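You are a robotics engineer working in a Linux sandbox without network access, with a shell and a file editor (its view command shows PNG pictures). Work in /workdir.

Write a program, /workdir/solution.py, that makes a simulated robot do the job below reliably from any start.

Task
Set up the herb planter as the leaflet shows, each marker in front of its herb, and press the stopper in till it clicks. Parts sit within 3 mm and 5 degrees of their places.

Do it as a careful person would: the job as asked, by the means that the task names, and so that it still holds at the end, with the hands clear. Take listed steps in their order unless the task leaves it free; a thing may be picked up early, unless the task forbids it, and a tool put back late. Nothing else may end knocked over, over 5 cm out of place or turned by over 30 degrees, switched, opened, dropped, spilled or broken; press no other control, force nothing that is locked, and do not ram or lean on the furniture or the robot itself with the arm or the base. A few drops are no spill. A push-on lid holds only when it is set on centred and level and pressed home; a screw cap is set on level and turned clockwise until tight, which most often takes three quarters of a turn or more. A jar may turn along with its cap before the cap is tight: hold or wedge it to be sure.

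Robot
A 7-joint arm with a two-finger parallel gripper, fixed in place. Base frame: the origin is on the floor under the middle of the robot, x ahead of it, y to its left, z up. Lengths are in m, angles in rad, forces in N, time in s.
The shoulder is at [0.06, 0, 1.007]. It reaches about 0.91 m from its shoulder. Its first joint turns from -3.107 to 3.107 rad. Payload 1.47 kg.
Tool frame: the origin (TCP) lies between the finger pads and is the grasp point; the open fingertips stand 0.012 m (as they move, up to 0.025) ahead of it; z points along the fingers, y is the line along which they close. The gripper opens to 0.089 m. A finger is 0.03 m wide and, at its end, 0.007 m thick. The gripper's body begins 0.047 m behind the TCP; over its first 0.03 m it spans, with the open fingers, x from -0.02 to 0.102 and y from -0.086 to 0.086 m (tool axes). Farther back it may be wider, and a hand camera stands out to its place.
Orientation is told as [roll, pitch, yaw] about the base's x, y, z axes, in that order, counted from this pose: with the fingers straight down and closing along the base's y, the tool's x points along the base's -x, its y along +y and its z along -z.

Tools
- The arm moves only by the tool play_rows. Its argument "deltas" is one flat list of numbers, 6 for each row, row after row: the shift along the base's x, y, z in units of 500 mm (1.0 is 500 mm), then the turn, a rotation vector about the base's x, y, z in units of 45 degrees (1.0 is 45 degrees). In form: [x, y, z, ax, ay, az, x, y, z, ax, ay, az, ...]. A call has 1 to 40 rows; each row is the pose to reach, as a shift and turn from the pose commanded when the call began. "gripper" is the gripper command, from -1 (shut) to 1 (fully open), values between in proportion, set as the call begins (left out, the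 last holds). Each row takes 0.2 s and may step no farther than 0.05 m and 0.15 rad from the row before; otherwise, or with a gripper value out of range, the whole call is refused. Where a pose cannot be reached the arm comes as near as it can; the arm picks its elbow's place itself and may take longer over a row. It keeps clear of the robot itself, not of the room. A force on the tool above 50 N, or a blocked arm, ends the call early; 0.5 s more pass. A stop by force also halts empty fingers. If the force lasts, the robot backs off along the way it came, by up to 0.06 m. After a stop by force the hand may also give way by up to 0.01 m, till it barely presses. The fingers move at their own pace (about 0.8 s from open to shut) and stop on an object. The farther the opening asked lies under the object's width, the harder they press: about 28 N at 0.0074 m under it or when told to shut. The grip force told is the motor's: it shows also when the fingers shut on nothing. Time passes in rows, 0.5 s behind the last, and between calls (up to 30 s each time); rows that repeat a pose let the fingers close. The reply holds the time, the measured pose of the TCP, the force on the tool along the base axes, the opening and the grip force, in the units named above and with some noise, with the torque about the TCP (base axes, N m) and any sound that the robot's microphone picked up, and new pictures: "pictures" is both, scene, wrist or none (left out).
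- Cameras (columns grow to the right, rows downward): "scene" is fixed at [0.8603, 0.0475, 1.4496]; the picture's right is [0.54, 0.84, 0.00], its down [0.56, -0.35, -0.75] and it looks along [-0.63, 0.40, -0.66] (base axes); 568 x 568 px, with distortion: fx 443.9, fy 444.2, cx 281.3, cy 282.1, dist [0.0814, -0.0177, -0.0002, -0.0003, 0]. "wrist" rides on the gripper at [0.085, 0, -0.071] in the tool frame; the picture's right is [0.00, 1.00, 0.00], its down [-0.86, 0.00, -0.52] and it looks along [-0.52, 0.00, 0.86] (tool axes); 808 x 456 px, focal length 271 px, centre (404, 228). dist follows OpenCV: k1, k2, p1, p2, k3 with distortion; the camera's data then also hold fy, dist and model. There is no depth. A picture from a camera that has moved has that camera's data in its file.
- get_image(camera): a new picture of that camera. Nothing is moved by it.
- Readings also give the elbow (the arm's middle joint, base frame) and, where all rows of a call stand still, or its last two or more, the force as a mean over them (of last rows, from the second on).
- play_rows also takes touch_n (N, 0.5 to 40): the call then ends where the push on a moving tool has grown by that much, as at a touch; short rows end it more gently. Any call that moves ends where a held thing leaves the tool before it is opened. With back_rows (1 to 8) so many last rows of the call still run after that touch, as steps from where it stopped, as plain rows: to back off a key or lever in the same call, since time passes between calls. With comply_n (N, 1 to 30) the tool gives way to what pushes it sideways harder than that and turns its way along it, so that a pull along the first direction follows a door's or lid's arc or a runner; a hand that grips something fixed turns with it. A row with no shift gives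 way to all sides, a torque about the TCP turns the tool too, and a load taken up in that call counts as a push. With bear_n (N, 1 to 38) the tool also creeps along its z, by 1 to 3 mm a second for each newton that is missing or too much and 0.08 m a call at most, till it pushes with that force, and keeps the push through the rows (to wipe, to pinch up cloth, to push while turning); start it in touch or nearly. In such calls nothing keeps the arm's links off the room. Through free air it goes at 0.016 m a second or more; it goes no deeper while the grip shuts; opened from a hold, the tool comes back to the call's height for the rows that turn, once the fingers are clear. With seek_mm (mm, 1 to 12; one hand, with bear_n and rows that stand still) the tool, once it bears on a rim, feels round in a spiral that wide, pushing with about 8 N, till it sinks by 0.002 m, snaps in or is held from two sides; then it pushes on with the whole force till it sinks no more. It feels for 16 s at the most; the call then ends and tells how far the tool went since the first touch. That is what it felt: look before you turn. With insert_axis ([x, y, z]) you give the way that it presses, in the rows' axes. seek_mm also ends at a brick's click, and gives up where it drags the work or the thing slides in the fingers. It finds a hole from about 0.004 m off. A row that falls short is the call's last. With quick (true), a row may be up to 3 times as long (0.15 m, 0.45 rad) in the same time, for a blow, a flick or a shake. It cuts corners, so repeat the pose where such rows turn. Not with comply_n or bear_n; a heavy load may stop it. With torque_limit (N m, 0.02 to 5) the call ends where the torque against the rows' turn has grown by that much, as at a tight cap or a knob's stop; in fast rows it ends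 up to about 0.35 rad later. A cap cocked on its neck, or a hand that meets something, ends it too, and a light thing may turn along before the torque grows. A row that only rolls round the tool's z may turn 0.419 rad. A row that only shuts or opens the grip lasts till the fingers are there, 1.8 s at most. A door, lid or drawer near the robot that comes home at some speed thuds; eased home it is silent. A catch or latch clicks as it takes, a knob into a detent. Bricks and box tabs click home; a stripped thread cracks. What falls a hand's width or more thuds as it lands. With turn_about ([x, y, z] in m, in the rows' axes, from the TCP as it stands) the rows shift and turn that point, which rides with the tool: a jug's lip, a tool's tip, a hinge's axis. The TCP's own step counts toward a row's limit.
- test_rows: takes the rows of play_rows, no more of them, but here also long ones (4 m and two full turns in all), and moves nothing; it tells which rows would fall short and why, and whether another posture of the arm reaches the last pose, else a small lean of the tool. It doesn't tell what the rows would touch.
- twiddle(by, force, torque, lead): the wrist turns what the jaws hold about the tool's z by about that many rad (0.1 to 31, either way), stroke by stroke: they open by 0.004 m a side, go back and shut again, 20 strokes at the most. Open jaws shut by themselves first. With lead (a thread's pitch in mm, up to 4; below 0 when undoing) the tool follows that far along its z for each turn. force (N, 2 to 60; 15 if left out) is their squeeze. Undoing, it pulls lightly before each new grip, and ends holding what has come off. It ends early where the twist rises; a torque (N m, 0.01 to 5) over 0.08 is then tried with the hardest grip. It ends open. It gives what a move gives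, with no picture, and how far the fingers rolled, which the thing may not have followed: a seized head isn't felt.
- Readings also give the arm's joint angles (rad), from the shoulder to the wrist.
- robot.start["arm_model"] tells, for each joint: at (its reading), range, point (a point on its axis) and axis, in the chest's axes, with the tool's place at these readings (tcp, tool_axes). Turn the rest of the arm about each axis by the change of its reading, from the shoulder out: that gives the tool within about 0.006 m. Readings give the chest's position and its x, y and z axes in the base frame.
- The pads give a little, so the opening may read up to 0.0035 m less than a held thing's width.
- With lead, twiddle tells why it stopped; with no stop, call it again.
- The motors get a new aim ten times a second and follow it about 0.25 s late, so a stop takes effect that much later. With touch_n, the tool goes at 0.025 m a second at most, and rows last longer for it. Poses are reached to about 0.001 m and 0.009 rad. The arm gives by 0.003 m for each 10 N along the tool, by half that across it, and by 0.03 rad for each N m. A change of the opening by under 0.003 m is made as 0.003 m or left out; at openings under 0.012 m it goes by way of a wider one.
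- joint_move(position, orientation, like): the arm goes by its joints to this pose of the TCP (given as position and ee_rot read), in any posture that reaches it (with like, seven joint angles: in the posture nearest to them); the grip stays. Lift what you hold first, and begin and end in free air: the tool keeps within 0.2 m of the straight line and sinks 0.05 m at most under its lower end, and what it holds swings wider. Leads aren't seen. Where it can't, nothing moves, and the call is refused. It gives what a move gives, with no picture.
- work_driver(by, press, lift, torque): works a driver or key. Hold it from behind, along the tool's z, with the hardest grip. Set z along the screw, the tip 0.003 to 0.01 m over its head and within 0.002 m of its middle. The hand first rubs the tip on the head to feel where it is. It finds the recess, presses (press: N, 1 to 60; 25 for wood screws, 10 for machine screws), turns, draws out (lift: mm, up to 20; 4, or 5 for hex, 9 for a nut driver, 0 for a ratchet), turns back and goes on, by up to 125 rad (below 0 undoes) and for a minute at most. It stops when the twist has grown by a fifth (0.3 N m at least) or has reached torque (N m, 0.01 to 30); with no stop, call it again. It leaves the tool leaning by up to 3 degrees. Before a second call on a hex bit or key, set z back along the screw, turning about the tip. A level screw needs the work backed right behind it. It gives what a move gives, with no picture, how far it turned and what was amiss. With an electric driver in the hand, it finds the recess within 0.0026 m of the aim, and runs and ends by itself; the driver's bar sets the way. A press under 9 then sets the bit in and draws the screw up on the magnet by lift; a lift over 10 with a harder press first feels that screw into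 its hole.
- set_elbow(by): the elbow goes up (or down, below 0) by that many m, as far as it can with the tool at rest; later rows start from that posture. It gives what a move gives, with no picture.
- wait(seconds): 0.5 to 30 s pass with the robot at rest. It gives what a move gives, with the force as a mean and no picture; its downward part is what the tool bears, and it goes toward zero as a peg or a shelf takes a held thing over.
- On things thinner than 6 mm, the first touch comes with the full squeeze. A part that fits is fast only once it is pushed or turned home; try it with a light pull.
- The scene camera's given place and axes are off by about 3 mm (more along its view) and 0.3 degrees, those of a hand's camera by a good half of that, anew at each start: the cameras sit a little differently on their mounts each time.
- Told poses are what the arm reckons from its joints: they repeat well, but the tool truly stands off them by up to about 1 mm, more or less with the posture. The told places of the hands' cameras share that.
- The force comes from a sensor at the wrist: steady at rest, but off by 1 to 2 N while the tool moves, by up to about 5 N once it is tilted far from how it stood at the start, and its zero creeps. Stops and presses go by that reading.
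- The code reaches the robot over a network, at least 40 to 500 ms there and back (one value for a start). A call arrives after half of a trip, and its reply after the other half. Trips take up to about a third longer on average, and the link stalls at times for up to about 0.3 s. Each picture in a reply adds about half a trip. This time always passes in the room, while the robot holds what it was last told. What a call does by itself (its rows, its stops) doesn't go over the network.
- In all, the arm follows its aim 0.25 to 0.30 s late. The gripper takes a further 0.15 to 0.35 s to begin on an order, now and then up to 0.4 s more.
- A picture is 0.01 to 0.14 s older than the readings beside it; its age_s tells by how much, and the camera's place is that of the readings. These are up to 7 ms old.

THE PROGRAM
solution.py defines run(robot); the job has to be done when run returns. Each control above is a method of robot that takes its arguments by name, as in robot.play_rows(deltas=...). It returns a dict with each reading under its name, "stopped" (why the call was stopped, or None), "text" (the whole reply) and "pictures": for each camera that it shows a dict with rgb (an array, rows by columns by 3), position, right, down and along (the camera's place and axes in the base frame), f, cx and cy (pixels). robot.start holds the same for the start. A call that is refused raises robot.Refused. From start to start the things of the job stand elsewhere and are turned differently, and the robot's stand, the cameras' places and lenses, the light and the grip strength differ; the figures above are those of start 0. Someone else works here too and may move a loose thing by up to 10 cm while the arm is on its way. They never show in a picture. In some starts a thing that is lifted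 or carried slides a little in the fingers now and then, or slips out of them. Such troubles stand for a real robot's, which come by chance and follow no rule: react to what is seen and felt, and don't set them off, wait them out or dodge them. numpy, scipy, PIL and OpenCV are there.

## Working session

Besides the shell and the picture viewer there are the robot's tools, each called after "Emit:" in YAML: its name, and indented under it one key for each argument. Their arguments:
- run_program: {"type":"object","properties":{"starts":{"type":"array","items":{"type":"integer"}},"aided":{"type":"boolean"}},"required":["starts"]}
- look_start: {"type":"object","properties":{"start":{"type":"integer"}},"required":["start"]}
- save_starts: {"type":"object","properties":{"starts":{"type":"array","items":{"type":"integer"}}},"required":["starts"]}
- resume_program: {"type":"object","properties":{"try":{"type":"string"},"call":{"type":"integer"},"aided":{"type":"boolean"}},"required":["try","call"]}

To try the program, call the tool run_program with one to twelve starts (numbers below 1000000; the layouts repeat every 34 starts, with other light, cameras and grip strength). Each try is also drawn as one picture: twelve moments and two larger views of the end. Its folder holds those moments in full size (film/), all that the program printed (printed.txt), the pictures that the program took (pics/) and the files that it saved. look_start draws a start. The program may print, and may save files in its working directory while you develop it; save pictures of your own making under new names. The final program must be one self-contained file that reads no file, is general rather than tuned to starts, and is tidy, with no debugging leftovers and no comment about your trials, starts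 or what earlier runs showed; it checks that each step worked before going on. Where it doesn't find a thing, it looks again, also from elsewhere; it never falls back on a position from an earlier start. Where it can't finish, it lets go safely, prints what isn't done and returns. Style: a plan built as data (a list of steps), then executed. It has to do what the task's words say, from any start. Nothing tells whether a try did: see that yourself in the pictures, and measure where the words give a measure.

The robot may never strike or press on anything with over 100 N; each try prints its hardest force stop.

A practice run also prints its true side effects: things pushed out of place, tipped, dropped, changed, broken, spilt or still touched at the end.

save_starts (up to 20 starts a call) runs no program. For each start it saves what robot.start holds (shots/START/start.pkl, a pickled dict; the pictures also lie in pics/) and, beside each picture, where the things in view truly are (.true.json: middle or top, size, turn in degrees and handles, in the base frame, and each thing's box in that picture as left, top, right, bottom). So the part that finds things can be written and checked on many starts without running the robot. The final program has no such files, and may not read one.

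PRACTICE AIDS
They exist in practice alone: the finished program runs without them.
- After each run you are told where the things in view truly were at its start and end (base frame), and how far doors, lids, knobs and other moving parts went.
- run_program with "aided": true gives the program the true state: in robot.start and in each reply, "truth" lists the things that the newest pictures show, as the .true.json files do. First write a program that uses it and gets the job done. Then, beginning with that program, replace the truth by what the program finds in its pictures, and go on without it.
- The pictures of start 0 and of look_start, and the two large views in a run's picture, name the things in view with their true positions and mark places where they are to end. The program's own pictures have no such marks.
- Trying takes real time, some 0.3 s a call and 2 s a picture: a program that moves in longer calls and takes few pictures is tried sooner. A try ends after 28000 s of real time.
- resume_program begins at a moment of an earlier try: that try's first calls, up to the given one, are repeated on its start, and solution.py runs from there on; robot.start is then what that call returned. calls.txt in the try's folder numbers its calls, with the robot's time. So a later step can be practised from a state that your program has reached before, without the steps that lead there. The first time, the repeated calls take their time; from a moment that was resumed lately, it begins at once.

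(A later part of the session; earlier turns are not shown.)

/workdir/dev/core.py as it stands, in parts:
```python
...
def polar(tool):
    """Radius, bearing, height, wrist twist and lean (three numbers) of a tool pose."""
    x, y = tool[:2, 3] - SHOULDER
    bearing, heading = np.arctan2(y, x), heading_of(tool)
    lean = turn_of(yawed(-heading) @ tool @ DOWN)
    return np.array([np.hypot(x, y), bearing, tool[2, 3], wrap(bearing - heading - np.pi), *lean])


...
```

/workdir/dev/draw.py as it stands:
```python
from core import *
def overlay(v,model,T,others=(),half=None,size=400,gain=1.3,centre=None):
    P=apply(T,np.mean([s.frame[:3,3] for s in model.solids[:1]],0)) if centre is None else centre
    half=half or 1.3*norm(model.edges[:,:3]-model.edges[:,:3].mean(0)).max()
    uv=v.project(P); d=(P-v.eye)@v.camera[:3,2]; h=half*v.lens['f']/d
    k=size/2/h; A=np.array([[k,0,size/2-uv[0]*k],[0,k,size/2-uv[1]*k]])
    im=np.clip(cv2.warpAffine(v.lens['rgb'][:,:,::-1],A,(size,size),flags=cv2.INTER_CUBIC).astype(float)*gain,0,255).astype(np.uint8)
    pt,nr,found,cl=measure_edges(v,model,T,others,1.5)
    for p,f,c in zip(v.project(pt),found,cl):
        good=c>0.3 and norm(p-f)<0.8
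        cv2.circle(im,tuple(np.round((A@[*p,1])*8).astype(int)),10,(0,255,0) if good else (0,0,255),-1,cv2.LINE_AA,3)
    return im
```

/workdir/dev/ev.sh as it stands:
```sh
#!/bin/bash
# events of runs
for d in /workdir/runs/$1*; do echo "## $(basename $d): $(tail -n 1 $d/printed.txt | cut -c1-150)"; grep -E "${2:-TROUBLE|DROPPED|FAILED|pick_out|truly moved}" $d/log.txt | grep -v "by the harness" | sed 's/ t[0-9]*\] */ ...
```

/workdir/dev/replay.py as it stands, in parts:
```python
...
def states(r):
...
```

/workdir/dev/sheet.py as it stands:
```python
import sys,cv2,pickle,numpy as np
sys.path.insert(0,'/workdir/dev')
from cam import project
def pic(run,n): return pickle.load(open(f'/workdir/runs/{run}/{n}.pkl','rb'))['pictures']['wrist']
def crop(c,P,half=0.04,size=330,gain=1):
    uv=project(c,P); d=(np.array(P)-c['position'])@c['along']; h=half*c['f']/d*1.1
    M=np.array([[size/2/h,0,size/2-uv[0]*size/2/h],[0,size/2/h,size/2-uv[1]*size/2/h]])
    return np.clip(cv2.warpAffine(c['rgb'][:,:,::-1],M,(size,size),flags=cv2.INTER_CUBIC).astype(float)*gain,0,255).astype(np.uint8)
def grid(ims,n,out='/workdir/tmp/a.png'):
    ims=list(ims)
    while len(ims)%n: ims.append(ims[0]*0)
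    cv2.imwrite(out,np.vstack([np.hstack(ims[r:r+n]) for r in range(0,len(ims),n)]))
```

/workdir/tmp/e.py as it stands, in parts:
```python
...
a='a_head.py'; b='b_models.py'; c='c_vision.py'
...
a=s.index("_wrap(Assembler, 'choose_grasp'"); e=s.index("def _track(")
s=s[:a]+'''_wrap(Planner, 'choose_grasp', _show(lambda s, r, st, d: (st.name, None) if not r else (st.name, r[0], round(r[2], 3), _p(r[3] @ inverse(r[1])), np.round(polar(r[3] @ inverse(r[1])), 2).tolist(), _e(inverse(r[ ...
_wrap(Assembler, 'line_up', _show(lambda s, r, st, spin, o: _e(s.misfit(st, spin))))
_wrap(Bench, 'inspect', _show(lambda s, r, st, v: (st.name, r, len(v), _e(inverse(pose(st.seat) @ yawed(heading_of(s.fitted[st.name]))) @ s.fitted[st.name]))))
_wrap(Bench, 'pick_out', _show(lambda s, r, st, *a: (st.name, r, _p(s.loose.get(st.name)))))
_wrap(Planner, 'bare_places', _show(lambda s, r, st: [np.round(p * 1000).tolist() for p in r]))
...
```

```bash
cd /workdir && dev/ev.sh 020_start113 | uniq -f2 | cut -c1-150 | head -64;  dev/ev.sh 020_start114 | uniq -f2| head -20
```

```text
## 020_start113: KeyError: 'rosemary marker'
[c91 p33] DROPPED rosemary cup at [330.1 533.9 856.9] h-95.7 l0.3 planter frame [-140.9 5.2 178.7]
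[c112 p42] pick_out ('rosemary cup', True, '[309.6 554.5 760.5] h-165.5 l82.3') 204.2s
[c112 p42] TROUBLE the rosemary cup cannot be reached ['persist', 'complete', 'pick']
[c126 p48] pick_out ('rosemary cup', True, '[309.9 554.8 760.4] h172.8 l82.7') 79.8s
[c126 p48] TROUBLE the rosemary cup cannot be reached ['persist', 'complete', 'pick']
[c139 p54] pick_out ('rosemary cup', True, '[309.7 554.4 760.5] h-173.3 l82.3') 90.8s
[c139 p54] TROUBLE the rosemary cup cannot be reached ['persist', 'complete', 'pick']
[c153 p60] pick_out ('rosemary cup', True, '[309.8 554.6 760.6] h-155.4 l82.7') 83.9s
[c153 p60] TROUBLE the rosemary cup cannot be reached ['persist', 'complete', 'pick']
[c167 p66] pick_out ('rosemary cup', True, '[309.8 554.7 760.6] h167.8 l82.6') 97.8s
[c167 p66] TROUBLE the rosemary cup cannot be reached ['persist', 'complete', 'pick']
[c181 p72] pick_out ('rosemary cup', True, '[309.8 554.3 760.3] h174.4 l82.4') 90.8s
[c181 p72] TROUBLE the rosemary cup cannot be reached ['persist', 'complete', 'pick']
[c194 p78] pick_out ('rosemary cup', True, '[196.4 582.3 739.7] h3.5 l0.0') 87.3s
[c227 p87] DROPPED basil cup at [381.1 475.9 857.2] h-6.0 l0.1 planter frame [-65.7 -11.5 180. ]
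[c241 p93] pick_out ('basil cup', True, '[315.2 477.4 810.4] h0.3 l0.0') 77.1s
[c274 p105] pick_out ('thyme cup', True, '[309.4 554.4 760.6] h-135.8 l82.5') 110.2s
[c326 p119] DROPPED basil seedling at [367.7 394.5 856.9] h-6.9 l0.2 planter frame [-27.1 -84. 184.3]
[c341 p125] pick_out ('basil seedling', True, '[349.4 407.2 739.6] h-8.8 l0.0') 67.1s
[c397 p140] DROPPED rosemary marker at [536.7 153.5 857.5] h26.9 l0.2 planter frame [ 251.2 -174.3 161.6]
[c412 p146] pick_out ('rosemary marker', True, '[524.6 -50.9 743.3] h-177.8 l89.9') 83.0s
[c425 p149] TROUBLE a move was stopped:  13: the held thing left the tool ['set_down', 'travel', 'follow']
[c433 p152] pick_out ('rosemary marker', False, None) 0.1s
[c451 p160] TROUBLE the arm fell short of its aim ['look_at', 'travel', 'follow']
[c481 p172] pick_out ('rosemary marker', False, None) 148.8s
[c510 p185] pick_out ('rosemary marker', False, None) 141.7s
[c518 p189] pick_out ('rosemary marker', False, None) 1.3s
[c519 p189] TROUBLE a move was stopped:  24: the force on the tool passed its limit at 56 N (the readings are from after the stop) ['sweep', 'travel',
[c545 p201] pick_out ('rosemary marker', False, None) 168.5s
[c563 p209] TROUBLE the arm fell short of its aim ['look_at', 'travel', 'follow']
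[c591 p221] pick_out ('rosemary marker', False, None) 159.3s
[c618 p233] TROUBLE a move was stopped:  7: the force on the tool passed its limit at 50 N (the readings are from after the stop) ['look_at', 'travel'
[c618 p233] FAILED rosemary marker
[c632 p236] DROPPED basil marker at [471.7 218.7 856.9] h67.0 l0.1 planter frame [ 159.7 -162.4 160.9]
[c653 p245] pick_out ('basil marker', False, None) 137.1s
[c682 p258] pick_out ('basil marker', False, None) 220.5s
[c710 p271] pick_out ('basil marker', False, None) 208.5s
[c711 p271] TROUBLE a move was stopped:  23: the force on the tool passed its limit at 50 N (the readings are from after the stop) ['sweep', 'travel',
[c736 p283] pick_out ('basil marker', False, None) 156.8s
[c765 p296] pick_out ('basil marker', False, None) 191.9s
[c793 p309] pick_out ('basil marker', False, None) 193.2s
[c794 p309] TROUBLE a move was stopped:  24: the force on the tool passed its limit at 50 N (the readings are from after the stop) ['sweep', 'travel',
[c822 p321] pick_out ('basil marker', False, None) 169.6s
[c851 p334] pick_out ('basil marker', False, None) 191.4s
[c879 p347] pick_out ('basil marker', False, None) 204.1s
[c880 p347] TROUBLE a move was stopped:  20: the force on the tool passed its limit at 56 N (the readings are from after the stop) ['sweep', 'travel',
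[c908 p359] pick_out ('basil marker', False, None) 178.7s
[c925 p366] pick_out ('basil marker', True, '[492.8 211.4 744.8] h51.3 l0.0') 54.4s
[c936 p369] TROUBLE the fingers missed the basil marker ['complete', 'pick', 'grip']
[c978 p378] FAILED basil marker
[c1035 p395] DROPPED stopper at [510.3 362.3 856.6] h157.7 l0.2 planter frame [107.2 -23.2 149.8]
[c1046 p399] TROUBLE the stopper is not in its seat ['run', 'persist', 'complete']
[c1061 p405] pick_out ('stopper', True, '[517.7 369.1 827. ] h148.5 l0.0') 38.6s
## 020_start114: Not done: basil cup, thyme cup, rosemary seedling, basil seedling, thyme seedling, rosemary marker, basil marker, thyme marker, filler neck, stopper
[c90 p33] DROPPED rosemary cup at [387.9 556.2 856.5] h-118.5 l0.1 planter frame [-98.2 11. 178.3]
[c99 p37] TROUBLE the rosemary cup is not in its seat ['run', 'persist', 'complete']
[c113 p43] pick_out ('rosemary cup', True, '[357. 563.1 810.8] h-6.2 l0.0') 88.3s
[c146 p52] DROPPED basil cup at [273.1 657.3 857.7] h-104.8 l0.2 planter frame [-251.1 4.6 181.5]
[c160 p58] pick_out ('basil cup', True, '[118.6 624. 761.2] h177.7 l82.6') 102.5s
[c179 p62] TROUBLE the basil cup needs another grip ['persist', 'complete', 'place']
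[c190 p65] TROUBLE the arm fell short of its aim ['look_at', 'travel', 'follow']
[c235 p75] FAILED basil cup
[c238 p75] TROUBLE the arm fell short of its aim ['approach', 'travel', 'follow']
[c273 p75] FAILED thyme cup
[c284 p77] TROUBLE the arm fell short of its aim ['place', 'travel', 'follow']
```

View /workdir/runs/020_start111/film.png

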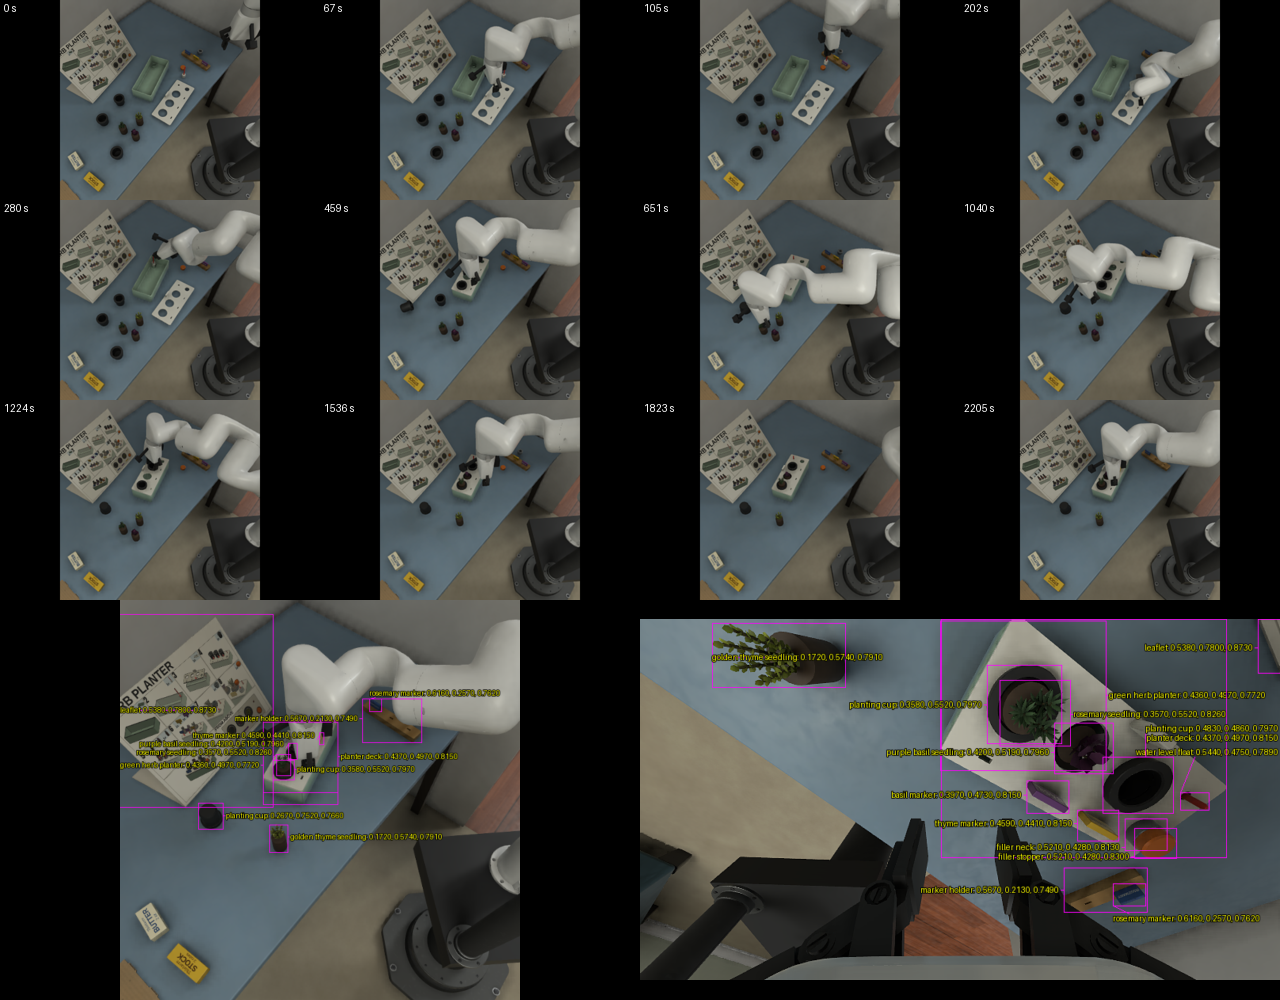

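```bash
cd /workdir && for r in 020_start111 020_start113; do grep -n -B2 "passed its limit" runs/$r/log.txt | grep -v TROUBLE | sed 's/the force on the tool passed its limit//; s/(the readings are from after the stop)//; s/ \+/ /g' | cut -c1-190 | head -14; echo; done; grep -n -B3 "fell short" runs/020_start114/log.txt | sed 's/ \+/ /g' | cut -c1-190 | head -16;  grep -n -B3 "fell short" runs/020_start113/log.txt | sed 's/ \+/ /g' | cut -c1-190 | head -8
```

```text
1712-[c499 p178 t1787] fit basil seedling 3 q0.24 n109 [499.3 121.3 788.5] h-9.4 l50.0 d [1.7 3.3 1.8] r[10.8 -8.4 -4.2] TRUE d[-96.4 362.7 40.3] yaw -160.0 tilt 0
1713-[c499 p178 t1787] pick_out ('basil seedling', False, None) 175.8s
1714:[c500 p178 t1813] stop: stopped in row 12: at 50 N [] F [-0.8, 0.1, -0.8] w 0.0445 [ 468.4 -215.1 993.2] h74.0 l0.4
--
1717-[c501 p178 t1814] == basil seedling
1718-[c501 p178 t1814] lift_elbow (([-2.24, -0.85, 1.32, 1.94, 0.82, 1.52, 0.75], 1.2091), '[ 469.1 -214.8 993.1] h74.0 l0.4') 0.0s
1719:[c502 p178 t1818] stop: stopped in row 12: at 62 N [] F [-1.0, -1.3, -0.3] w 0.0445 [ 510. -157.8 990.3] h97.2 l4.4
--
1722-[c503 p178 t1820] == basil seedling
1723-[c503 p178 t1820] lift_elbow (([-2.11, -0.77, 1.36, 1.94, 0.82, 1.44, 0.48], 1.2239), '[ 508.4 -159.5 990.4] h98.0 l3.3') 0.0s
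1724:[c504 p178 t1823] stop: stopped in row 7: at 65 N [] F [-0.2, -0.1, 0.0] w 0.0445 [ 509.5 -155.8 990.9] h99.5 l8.7
--
1727-[c505 p178 t1824] == basil seedling
1728-[c505 p178 t1824] lift_elbow (([-2.06, -0.73, 1.34, 1.99, 0.85, 1.4, 0.41], 1.2342), '[ 507.9 -157.2 991.2] h100.9 l7.4') 0.0s

1610-[c518 p189 t1940] search rosemary marker 4 ['0.04 [482.6 610.2 814.5] h17.6 l90.0'] 1.0s
1611-[c518 p189 t1940] pick_out ('rosemary marker', False, None) 1.3s
1612:[c519 p189 t1948] stop: stopped in row 24: at 56 N [] F [-0.6, -1.9, 0.5] w 0.0488 [ 536.8 -175.4 1059.8] h156.0 l6.9
--
2142-[c614 p231 t2364] travel ('[ 419.5 -141.8 873.5] h-171.5 l0.0', ([-1.99, 1.0, 1.79, 2.39, -1.02, 1.29, 0.24], 1.1749)) 17.9s
2143-[c616 p232 t2369] travel ('[ 419.5 -271.8 873.5] h142.9 l0.0', ([-2.04, 0.9, 1.61, 2.17, -0.98, 1.24, 0.7], 1.1901)) 2.9s
2144:[c618 p233 t2372] stop: stopped in row 7: at 50 N [] F [-0.1, -0.3, 1.0] w 0.0488 [ 452.7 -249. 878. ] h151.2 l4.8
--
2632-[c710 p271 t2824] fit basil marker 3 q0.22 n65 [401.7 494.8 836.2] h13.8 l80.5 d [ 2.1 -7.8 -6.3] r[-9.5 -0.5 0.7] TRUE d[ 89.5 -264.3 -79.2] yaw 55.0 tilt 90
2633-[c710 p271 t2824] pick_out ('basil marker', False, None) 208.5s
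2634:[c711 p271 t2854] stop: stopped in row 23: at 50 N [] F [-6.6, 2.8, 0.8] w 0.048 [ 480.3 -269.4 1046.7] h59.7 l3.0
--
3148-[c793 p309 t3272] fit basil marker 3 q0.30 n39 [434.3 469.2 858.7] h98.5 l52.4 d [-6.7 -0.2 3.1] r[ 9.7 11.3 11.1] TRUE d[ 70.8 -247.3 -87.7] yaw 55.0 tilt 90
3149-[c793 p309 t3272] pick_out ('basil marker', False, None) 193.2s

385-[c184 p63 t570] fit rosemary cup 1 q0.47 n76 [386.5 328.2 767.5] h154.9 l90.0 d [ 0. 1.7 -0.4] r[ 3.9 -0. -0. ] TRUE d[-5. 8.7 -2.5] yaw -169.0 tilt 83
386-[c185 p63 t577] travel ('[363.5 306.9 960. ] h-134.7 l0.0', ([1.61, 0.76, -1.36, 1.62, -2.39, -1.39, 2.5], 1.2118)) 5.0s
387-[c187 p64 t582] travel ('[233.5 436.9 960. ] h-111.7 l0.0', ([1.85, 0.84, -1.26, 1.39, -2.34, -1.46, 2.57], 1.1902)) 2.6s
388:[c190 p65 t588] TROUBLE the arm fell short of its aim ['look_at', 'travel', 'follow']
--
391-[c193 p65 t592] lift_elbow (([1.83, 1.12, -1.71, 1.67, -2.03, -1.65, 3.07], 1.1429), '[299.4 363.2 958.3] h-169.7 l0.5') 0.9s
392-[c194 p65 t594] travel ('[363.5 371.9 960. ] h-159.2 l0.0', ([1.56, 1.09, -1.57, 1.38, -2.04, -1.66, 2.94], 1.1431)) 1.9s
393-[c196 p66 t599] travel ('[233.5 436.9 960. ] h-111.7 l0.0', ([1.89, 0.95, -1.42, 1.41, -2.2, -1.54, 2.48], 1.17)) 2.8s
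394:[c199 p67 t606] TROUBLE the arm fell short of its aim ['look_at', 'travel', 'follow']
--
397-[c202 p67 t610] lift_elbow (([1.83, 1.11, -1.7, 1.66, -2.04, -1.65, 3.07], 1.144), '[299.6 363.9 958.4] h-169.3 l0.2') 0.9s
398-[c203 p67 t612] travel ('[363.5 371.9 960. ] h-159.2 l0.0', ([1.56, 1.09, -1.56, 1.37, -2.04, -1.66, 2.94], 1.142)) 2.2s
399-[c205 p68 t617] travel ('[233.5 436.9 960. ] h-111.7 l0.0', ([1.89, 0.95, -1.42, 1.42, -2.2, -1.54, 2.47], 1.171)) 3.2s
400:[c208 p69 t623] TROUBLE the arm fell short of its aim ['look_at', 'travel', 'follow']
--
403-[c211 p69 t627] lift_elbow (([1.83, 1.11, -1.71, 1.67, -2.03, -1.65, 3.06], 1.1432), '[299. 363.3 958.3] h-169.5 l0.6') 1.0s
1251-[c448 p159 t1624] search rosemary marker 3 [] 0.0s
1252-[c448 p159 t1624] fit rosemary marker 3 q0.06 n121 [ 473.5 -151.6 741.3] h-150.0 l89.5 d [-1.5 -9.7 -1.4] r[-0.7 4.5 -6.5] TRUE d[-160.3 -69.4 -733.4] yaw -59.0 tilt 90
1253-[c449 p159 t1629] travel ('[ 424.8 -146.5 873.5] h-141.9 l0.0', ([-0.81, -0.13, 0.42, 2.46, 0.07, 0.8, -1.11], 1.304)) 4.0s
1254:[c451 p160 t1634] TROUBLE the arm fell short of its aim ['look_at', 'travel', 'follow']
1255-[c453 p160 t1636] lift_elbow (([-0.9, 0.18, 0.38, 2.13, -0.13, 0.78, -0.51], 1.287), '[ 484.6 -258.7 875.8] h-176.6 l3.9') 0.0s
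1256-[c453 p160 t1636] == rosemary marker
1257-[c453 p160 t1636] lift_elbow (([-0.9, 0.18, 0.38, 2.13, -0.13, 0.78, -0.51], 1.287), '[ 484.6 -258.7 875.8] h-176.6 l3.9') 0.0s
1258:[c454 p160 t1640] TROUBLE the arm fell short of its aim ['look_at', 'travel', 'follow']
```

```bash
cd /workdir && nproc; awk '/c412 p146/,/c426 /' runs/020_start113/log.txt | grep -v "search\|fit rosemary marker 3" | sed 's/ t[0-9]*\] */] /; s/ \+/ /g' | cut -c1-230 | head -30; ls runs/020_start113/pics | sed -n '295,300p'
```

```text
2
[c412 p146] pick_out ('rosemary marker', True, '[524.6 -50.9 743.3] h-177.8 l89.9') 83.0s
[c412 p146] choose_grasp ('rosemary marker', None) 0.3s
[c412 p146] bare_places [[99.0, 478.0, 740.0], [219.0, 323.0, 740.0], [326.0, 243.0, 740.0]] 0.6s
[c412 p146] choose_grasp ('rosemary marker', 0.04, 0.06, '[560.6 -33.5 768.7] h25.9 l47.9', [0.5, -0.07, 0.77, 2.62, 0.0, 0.84, 0.0], '[ -0. -25.3 40. ] r[-102.8 102.8 39.5]') 0.9s
[c413 p146] set_opening (0.06, 0.06) 25.4s
[c415 p146] travel ('[560.6 -33.5 882.8] h25.9 l47.9', ([-0.04, 0.93, 0.24, 1.0, -0.43, 2.04, 2.83], 1.1422)) 10.6s
[c416 p147] fit rosemary marker 1 q1.00 n45 [525. -50.2 743.3] h2.3 l89.9 d [-0.5 0. 0.7] r[-0. -0.1 0. ] TRUE d[-0.1 -0.8 -0.4] yaw -64.0 tilt 90
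[c416 p147] fit rosemary marker 1 q1.00 n45 [525. -50.2 743.3] h2.4 l89.9 d [-0.5 0. 0.7] r[-0. -0.2 0. ] TRUE d[-0.1 -0.8 -0.4] yaw -64.0 tilt 90
[c418 p147] lower ('97.9', 4, '[560.6 -31.9 785.2] h25.7 l48.0', [-0.5, -3.7, 1.6]) 4.3s
[c419 p148] fit rosemary marker 1 q1.00 n45 [524.4 -50.3 743.3] h2.3 l89.9 d [-0.2 -0. -0.5] r[ 0. 0. -0.] TRUE d[ 0.4 -0.7 -0.4] yaw -64.0 tilt 90
[c419 p148] fit rosemary marker 1 q1.00 n45 [524.4 -50.2 743.3] h2.3 l89.9 d [-0.2 -0. -0.5] r[ 0. 0. -0.] TRUE d[ 0.4 -0.7 -0.4] yaw -64.0 tilt 90
[c421 p148] lower ('16.1', 4, '[560.3 -33.7 768.8] h25.8 l47.9', [-0.5, -3.7, 1.8]) 1.6s
[c422 p148] set_opening (0, 0.04) 2.8s
[c423 p149] fit rosemary marker 1 q0.89 n35 [524.1 -50.3 743.3] h2.0 l89.9 d [-0.1 0. -0.3] r[0. 0.2 0. ] TRUE d[ 0.7 -0.5 0.7] yaw -64.0 tilt 90
[c424 p149] bare_places [[99.0, 478.0, 740.0], [219.0, 323.0, 740.0], [326.0, 243.0, 740.0]] 0.7s
[c425 p149] truly slid rosemary marker [-239.9 7.7 -853.7] tilt 90 w 0.0176
[c425 p149] stop: stopped in row 13: the held thing left the tool ['heard: thud, thud'] F [-0.4, -4.0, 1.5] w 0.0176 [546.4 13.8 887.7] h46.7 l47.9
[c425 p149] TROUBLE a move was stopped: stopped in row 13: the held thing left the tool ['set_down', 'travel', 'follow']
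[c426 p149] truly slid rosemary marker [-85.4 7.5 0.1] tilt 90 w 0.0
307_wrist.json
307_wrist.png
309_wrist.json
309_wrist.png
312_wrist.json
312_wrist.png
```

```bash
cd /workdir && cat > tmp/g4.py <<'E'
from replay import *
S=states('020_start113')
ims=[cv2.imread(S[k]['file']) for k in (2,3,186,187)]
for k in (2,3,186,187): print(polar(S[k]['tool']))
cv2.imwrite('tmp/a.png',np.vstack([np.hstack(ims[:2]),np.hstack(ims[2:])]))
E
dev/py tmp/g4.py
```

```text
[ 0.52 -0.    1.06  1.57 -0.   -0.01  0.  ]
[0.52 0.52 1.06 1.58 0.   0.   0.  ]
[ 0.52  1.74  1.06 -1.56  0.   -0.   -0.  ]
[ 0.52  1.21  1.06 -1.57 -0.    0.   -0.  ]
```

View /workdir/tmp/a.png

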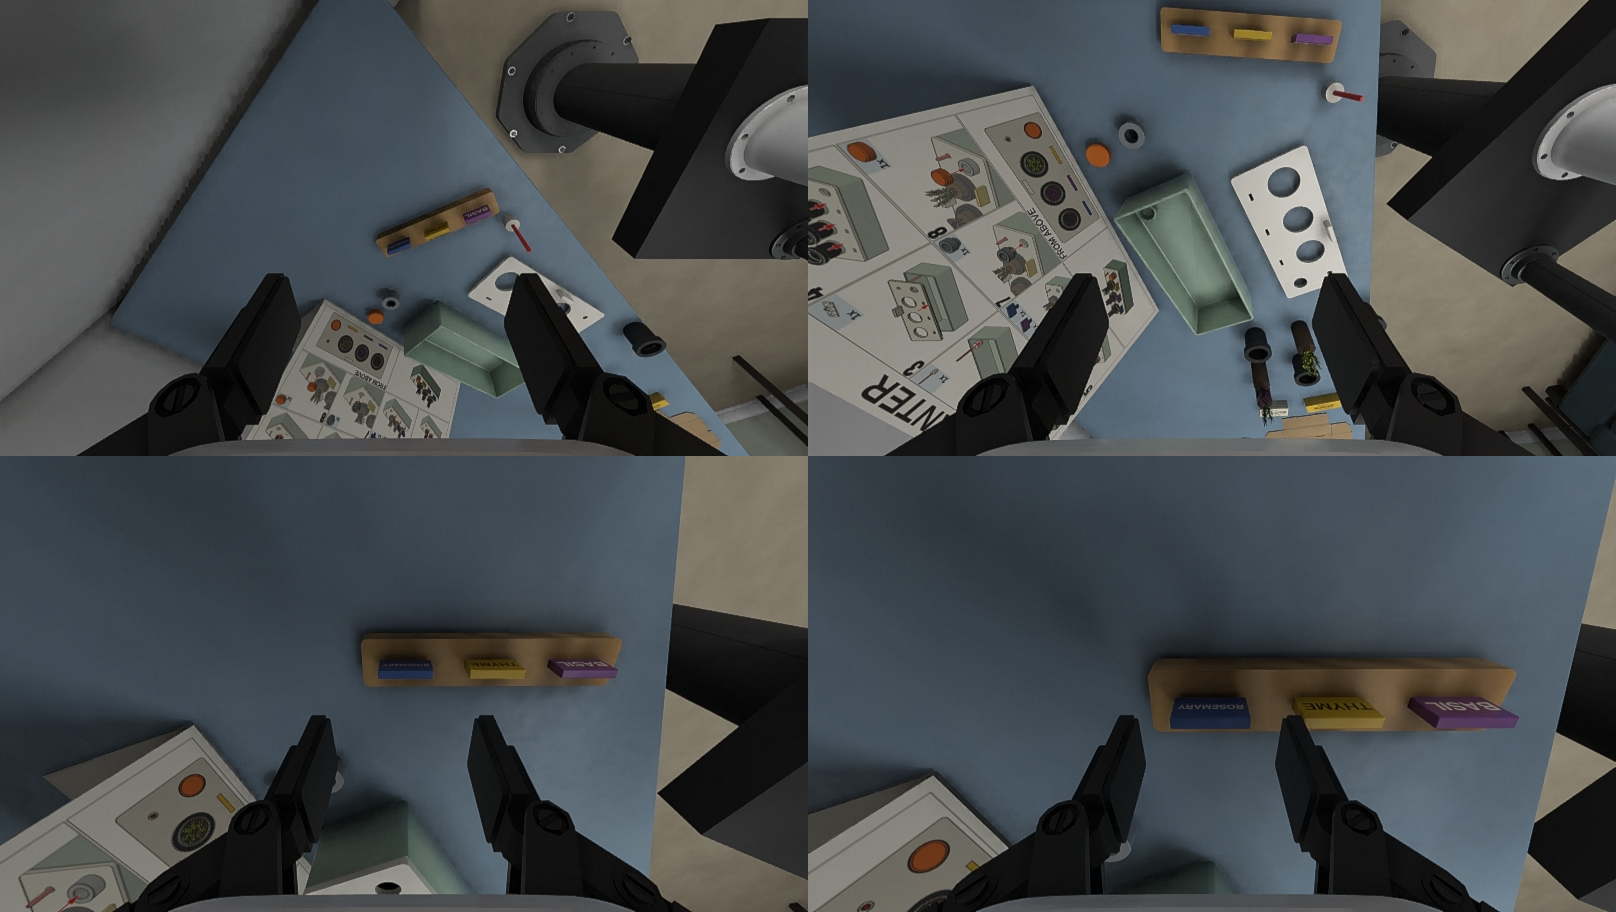

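```bash
cd /workdir && wc -l src/*.py && cat dev/mk.sh && cat src/a_head.py src/b_models.py
```

```text
  152 src/a_head.py
  164 src/b_models.py
  356 src/c_vision.py
  221 src/d_arm.py
   73 src/e_plan.py
  659 src/f_job.py
  113 src/z_debug.py
   30 src/z_drop.py
 1768 total
#!/bin/bash
# usage: mk.sh [dbg|drop] [python line]
cd /workdir; cat src/[a-y]_*.py > dev/core.py; cp dev/core.py solution.py
if [ -n "$1" ]; then cat src/z_debug.py >> solution.py; fi
if [ "$1" = drop ]; then cat src/z_drop.py >> solution.py; fi
if [ -n "$2" ]; then echo "$2" >> solution.py; fi
"""Assembles the herb planter in the order of its leaflet.

Every part has a small edge model.  Parts are found by matching those models to the colours in the
pictures, and located finely by fitting the edges.  Each step of PLAN is then done in the same way:
find the part, grip it, measure how it sits in the fingers and where its seat is, lower it under force
control, let go and check the result.  Lengths are in m, angles in rad, poses are 4 x 4 matrices.
"""
from dataclasses import dataclass, field
from functools import lru_cache, partial
from operator import itemgetter

import cv2
import numpy as np
from scipy.spatial.transform import Rotation

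TABLE_Z = 0.74
UP = np.array([0.0, 0.0, 1.0])
by_score = itemgetter(0)


# ---------------------------------------------------------------- geometry

def pose(shift=(0, 0, 0), turn=(0, 0, 0)):
    """The pose with this position and this rotation vector."""
    T = np.eye(4)
    T[:3, :3] = Rotation.from_rotvec(np.array(turn, float)).as_matrix()
    T[:3, 3] = shift
    return T


def yawed(angle):
    return pose(turn=(0, 0, angle))


def pitched(angle):
    return pose(turn=(0, angle, 0))


def raised(T, height):
    return pose((0, 0, height)) @ T


def inverse(T):
    return np.linalg.inv(T)


def apply(T, points):
    return np.asarray(points, float) @ T[:3, :3].T + T[:3, 3]


def turn_of(T):
    return Rotation.from_matrix(T[:3, :3]).as_rotvec()


def heading_of(T):
    """The turn about the vertical that best describes where a pose's y points."""
    return np.arctan2(-T[0, 1], T[1, 1])


def lean_of(T):
    """The angle between a pose's z and the vertical."""
    return np.arccos(np.clip(T[2, 2], -1, 1))


def wrap(angle):
    return (angle + np.pi) % (2 * np.pi) - np.pi


def norm(vectors):
    return np.linalg.norm(vectors, axis=-1)


def apart(A, B):
    return norm(A[:3, 3] - B[:3, 3])


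@dataclass
class Solid:
    """A box, or a cylinder along z, for the clearance and line-of-sight tests."""
    frame: np.ndarray
    half: np.ndarray
    round: bool = False

    def at(self, T):
        return Solid(T @ self.frame, self.half, self.round)

    def local(self, points):
        return (points - self.frame[:3, 3]) @ self.frame[:3, :3]

    def distance(self, points):
        p = self.local(points)
        out = np.abs(p) - self.half
        if self.round:
            out = np.stack([norm(p[..., :2]) - self.half[0], out[..., 2]], -1)
        return norm(np.maximum(out, 0)) + np.minimum(out.max(-1), 0)

    def surface(self, spacing):
        """Points spread over the faces."""
        ticks = [np.linspace(-h, h, int(np.ceil(2 * h / spacing)) + 1) for h in self.half]
        p = np.stack(np.meshgrid(*ticks), -1).reshape(-1, 3)
        p = p[(np.abs(p) > self.half - 1e-9).any(1)]
        if self.round:
            p[:, :2] *= (np.abs(p[:, :2]).max(1) / (norm(p[:, :2]) + 1e-12))[:, None]
        return apply(self.frame, p)

    def hides(self, eye, points, margin):
        """Which points have this solid, grown by margin, between them and the eye."""
        start, half = self.local(eye), self.half + margin
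        ray = self.local(points) - start + 1e-12
        a, b = (-half - start) / ray, (half - start) / ray
        enter, leave = np.minimum(a, b).max(-1), np.maximum(a, b).min(-1)
        if self.round:
            square = (ray[..., :2] ** 2).sum(-1)
            middle = -(ray[..., :2] @ start[:2]) / square
            spread = middle ** 2 - (start[:2] @ start[:2] - half[0] ** 2) / square
            root = np.sqrt(np.maximum(spread, 0))
            enter, leave = np.maximum(enter, middle - root), np.minimum(leave, middle + root)
        return (enter < leave) & (enter < 1) & (leave > 0)


def box(length, width, z0, z1, x=0.0, y=0.0):
    return Solid(pose((x, y, (z0 + z1) / 2)), np.array([length, width, abs(z1 - z0)]) / 2)


def cylinder(radius, z0, z1, x=0.0, y=0.0):
    return Solid(pose((x, y, (z0 + z1) / 2)), np.array([radius, radius, (z1 - z0) / 2]), True)


def placed(solids, T):
    return [solid.at(T) for solid in solids]


def extent(solids):
    """The heights of the lowest and of the highest point."""
    heights = np.concatenate([solid.surface(0.01)[:, 2] for solid in solids])
    return heights.min(), heights.max()


def gaps(points, solids, within=0.03):
    """How near the points come to each solid; those that stay farther off than `within` may be left out."""
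    middle = points.mean(0)
    span = norm(points - middle).max() + within
    return np.array([within] + [s.distance(points).min() for s in solids if s.distance(middle) < span])


def unhidden(eye, points, solids, margin=0.0):
    seen = np.ones(points.shape[:-1], bool)
    for solid in solids:
        seen &= ~solid.hides(eye, points, margin)
    return seen


# ---------------------------------------------------------------- the parts
# An edge sample is a row of 13 numbers: its point, its direction, the normals of the two faces that
# meet there, and whether it also shows as a crease (else only where it is part of the outline).

def edge_rows(points, along, first, second, crease):
    columns = [np.broadcast_to(np.asarray(c, float), points.shape) for c in (points, along, first, second)]
    return np.hstack(columns + [np.full((len(points), 1), float(crease))])


def spokes(count, phase=0.0):
    angles = (np.arange(count) + phase) * 2 * np.pi / count
    return np.stack([np.cos(angles), np.sin(angles), 0 * angles], 1)


def ring(radius, z, face, count=32, centre=(0, 0), hole=False, crease=False):
    """A circular edge of a top (face 1) or bottom (face -1) face."""
    out = spokes(count)
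    return edge_rows(out * radius + (*centre, z), np.cross(UP, out), face * UP, -out if hole else out, crease)


def flank(radius, z0, z1, levels):
    """The straight outlines of a cylinder."""
    return np.vstack([edge_rows(spokes(48) * radius + z * UP, UP, spokes(48, -0.5), spokes(48, 0.5), False)
                      for z in np.linspace(z0, z1, levels)])


def border(length, width, z, face, counts, inset, centre=(0, 0), hole=False, crease=False):
    """The four edges of a rectangular face, without its corners."""
    rows = []
    for side, out in enumerate(spokes(4)):
        along = np.cross(UP, out)
        reach, span = ((length, width), (width, length))[side % 2]
        steps = np.linspace(inset - span / 2, span / 2 - inset, counts[1 - side % 2])[:, None]
        rows.append(edge_rows(out * reach / 2 + steps * along + (*centre, z), along, face * UP,
                              -out if hole else out, crease))
    return np.vstack(rows)


def corners(length, width, z0, z1, levels):
    """The four upright edges of a box."""
    heights = np.linspace(z0, z1, levels)[:, None] * UP
    return np.vstack([edge_rows(heights + (x * length / 2, y * width / 2, 0), UP, (x, 0, 0), (0, y, 0), False)
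                      for x in (-1, 1) for y in (-1, 1)])


def rounded(rows, radius):
    """The same square edges, rounded off."""
    def normal(angle):
        return np.cos(angle) * rows[:, 6:9] + np.sin(angle) * rows[:, 9:12]

    centres = rows[:, :3] - radius * (rows[:, 6:9] + rows[:, 9:12])
    return np.vstack([edge_rows(centres + radius * normal(a), rows[:, 3:6], normal(a - np.pi / 12),
                                normal(a + np.pi / 12), False) for a in np.radians((15, 45, 75))])


def column(radius, z0, z1):
    return np.vstack([spokes(4, k / 2) * radius + z * UP for k, z in enumerate(np.linspace(z0, z1, 3))])


@dataclass
class Model:
    """A part in its own frame: z up, the origin under its middle."""
    colour: str
    outline: np.ndarray                  # edges of the body that has this colour
    solids: list
    details: np.ndarray = None           # further edges, for the fine fit
    spots: list = field(default_factory=list)    # (points, colour, whether it is expected there)
    hollow: bool = False                 # the spots mark holes, which show only from above
    anchor: tuple = (0, 0, 0)            # a point that shows the colour
    symmetry: int = 0                    # equal positions in a full turn; 0 for a round part
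    probe: float = 0.003                 # how far to each side of an edge colours are sampled
    shading: float = 1.0                 # weight of brightness against hue in an edge
    likeness: float = 0.4                # the least colour score that counts as a match

    @property
    def edges(self):
        return self.outline if self.details is None else np.vstack([self.outline, self.details])

    @property
    def size(self):
        """How far the part reaches from its anchor."""
        return norm(self.edges[:, :3] - self.anchor).max()


CUP_HOLES = [(-0.095, 0.012), (-0.025, 0.012), (0.045, 0.012)]
MARKER_SLOTS = [(x, -0.040) for x, _ in CUP_HOLES]
FILLER_HOLE, FLOAT_HOLE, TAB = (0.106, -0.024), (0.106, 0.030), (0.010, 0.050)

PLANTER = Model(
    'green', rounded(np.vstack([border(0.270, 0.115, 0.065, 1, (30, 14), 0.012),
                                border(0.270, 0.115, 0, -1, (30, 14), 0.012)]), 0.002),
    [box(0.270, 0.004, 0, 0.065, y=side * 0.0555) for side in (-1, 1)]
    + [box(0.004, 0.115, 0, 0.065, x=side * 0.133) for side in (-1, 1)]
    + [box(0.270, 0.115, 0, 0.0045), cylinder(0.0152, 0, 0.0175, *FLOAT_HOLE)],
    anchor=(0, 0, 0.05), symmetry=2, probe=0.008, shading=0.15, likeness=0.7)
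DECK = Model(
    'white', np.vstack([border(0.270, 0.115, 0.013, 1, (30, 14), 0.010, crease=True)]
                       + [ring(0.024, 0.013, 1, 32, c, hole=True, crease=True) for c in CUP_HOLES]),
    [box(0.270, 0.115, 0.007, 0.013), box(0.260, 0.105, 0, 0.007), box(0.032, 0.008, 0.013, 0.034, *TAB)],
    details=np.vstack([border(0.270, 0.115, 0.007, -1, (30, 14), 0.010),
                       ring(0.0125, 0.013, 1, 24, FILLER_HOLE, hole=True, crease=True),
                       ring(0.0049, 0.013, 1, 12, FLOAT_HOLE, hole=True, crease=True)]
                      + [border(0.013, 0.005, 0.013, 1, (4, 2), 0.0015, c, hole=True, crease=True)
                         for c in MARKER_SLOTS]),
    spots=[(np.array([(*c, 0.013) for c in CUP_HOLES + [FILLER_HOLE]]), 'white', False)],
    hollow=True, anchor=(-0.06, -0.022, 0.013), symmetry=1, probe=0.008, likeness=0.6)
FLOAT = Model(
    'pale', np.vstack([ring(0.011, 0.020, 1, crease=True), ring(0.0107, 0.0007, -1), flank(0.011, 0.004, 0.016, 3)]),
    [cylinder(0.011, 0, 0.020), cylinder(0.003, 0.020, 0.089)],
    details=flank(0.003, 0.028, 0.084, 14), spots=[(column(0, 0.04, 0.08), 'red', True)],
    anchor=(0, 0, 0.016))
CUP = Model(
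    'black', np.vstack([ring(0.0274, 0.052, 1, 48, crease=True), ring(0.0278, 0.040, -1), ring(0.0214, 0.0008, -1),
                        flank(0.0279, 0.043, 0.049, 2), flank(0.0234, 0.008, 0.035, 6)]),
    [cylinder(0.023, 0, 0.040), cylinder(0.0275, 0.040, 0.052)],
    details=ring(0.0205, 0.052, 1, hole=True, crease=True), spots=[(column(0.008, 0.050, 0.052), 'shade', True)],
    hollow=True, anchor=(0, 0, 0.045), probe=0.004, likeness=0.35)
NECK = Model(
    'grey', np.vstack([ring(0.0167, 0.0245, 1, 40, crease=True), ring(0.0168, 0.010, -1),
                       flank(0.0168, 0.013, 0.022, 3)]),
    [cylinder(0.0113, 0, 0.010), cylinder(0.0168, 0.010, 0.025)],
    details=np.vstack([ring(0.0091, 0.0245, 1, hole=True, crease=True), ring(0.011, 0, -1, 24)]),
    spots=[(column(0.003, 0.024, 0.025), 'dim', True), (spokes(12) * 0.013 + 0.025 * UP, 'dim', False)],
    hollow=True, anchor=(0.012, 0, 0.025))
STOPPER = Model(
    'orange', np.vstack([ring(0.0158, 0.017, 1, 40), ring(0.016, 0.006, -1), flank(0.016, 0.008, 0.015, 3)]),
    [cylinder(0.008, 0, 0.006), cylinder(0.016, 0.006, 0.019)],
    details=np.vstack([ring(0.0141, 0.019, 1, crease=True), ring(0.0078, 0, -1, 24)]), anchor=(0, 0, 0.015))


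def seedling(leaves):
    return Model(
        'brown', np.vstack([ring(0.0177, 0.0025, -1), flank(0.018, 0.005, 0.053, 10)]),
        [cylinder(0.018, 0, 0.058), cylinder(0.019, 0.064, 0.102)], details=ring(0.018, 0.058, 1, crease=True),
        spots=[(column(0.004, 0.070, 0.084), leaves, True)], anchor=(0, 0, 0.025), probe=0.005, likeness=0.18)


def marker(colour):
    foot = border(0.0396, 0.0065, 0.0143, -1, (16, 3), 0.0015)
    return Model(
        colour, np.vstack([border(0.0394, 0.0061, 0.036, 1, (12, 3), 0.0015, crease=True),
                           foot[np.abs(foot[:, 0]) > 0.007], corners(0.0397, 0.0067, 0.017, 0.033, 5)]),
        [box(0.011, 0.003, 0, 0.014), box(0.040, 0.007, 0.014, 0.036)],
        details=np.vstack([border(0.0115, 0.0026, 0, -1, (5, 1), 0.0015), corners(0.0118, 0.003, 0.003, 0.010, 4)]),
        anchor=(0, 0, 0.033), symmetry=2, probe=0.0025, shading=0.4, likeness=0.25)


def leaflet():
    """The leaning card; its origin is the middle of its foot, and it faces along -y."""
    face = pose(turn=(np.radians(62), 0, 0)) @ pose((0, 0.15, 0))
    rows = border(0.42, 0.30, 0, 1, (24, 16), 0.01, crease=True)
    rows = rows[rows[:, 1] < 0.05]
    turned = [rows[:, k:k + 3] @ face[:3, :3].T for k in (3, 6, 9)]
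    return Model(
        'paper', np.hstack([apply(face, rows[:, :3]), *turned, rows[:, 12:]]),
        [box(0.42, 0.30, -0.10, 0).at(face)],
        spots=[(np.array([(x, -0.012, 0) for x in np.linspace(-0.2, 0.2, 15)]), 'table', True)],
        anchor=(0, 0.004, 0.008), symmetry=1, probe=0.012, likeness=0.5)


LEAFLET = leaflet()
HOLDER = box(0.040, 0.070, -0.004, 0.014)        # a marker's share of the bar that it comes in
```

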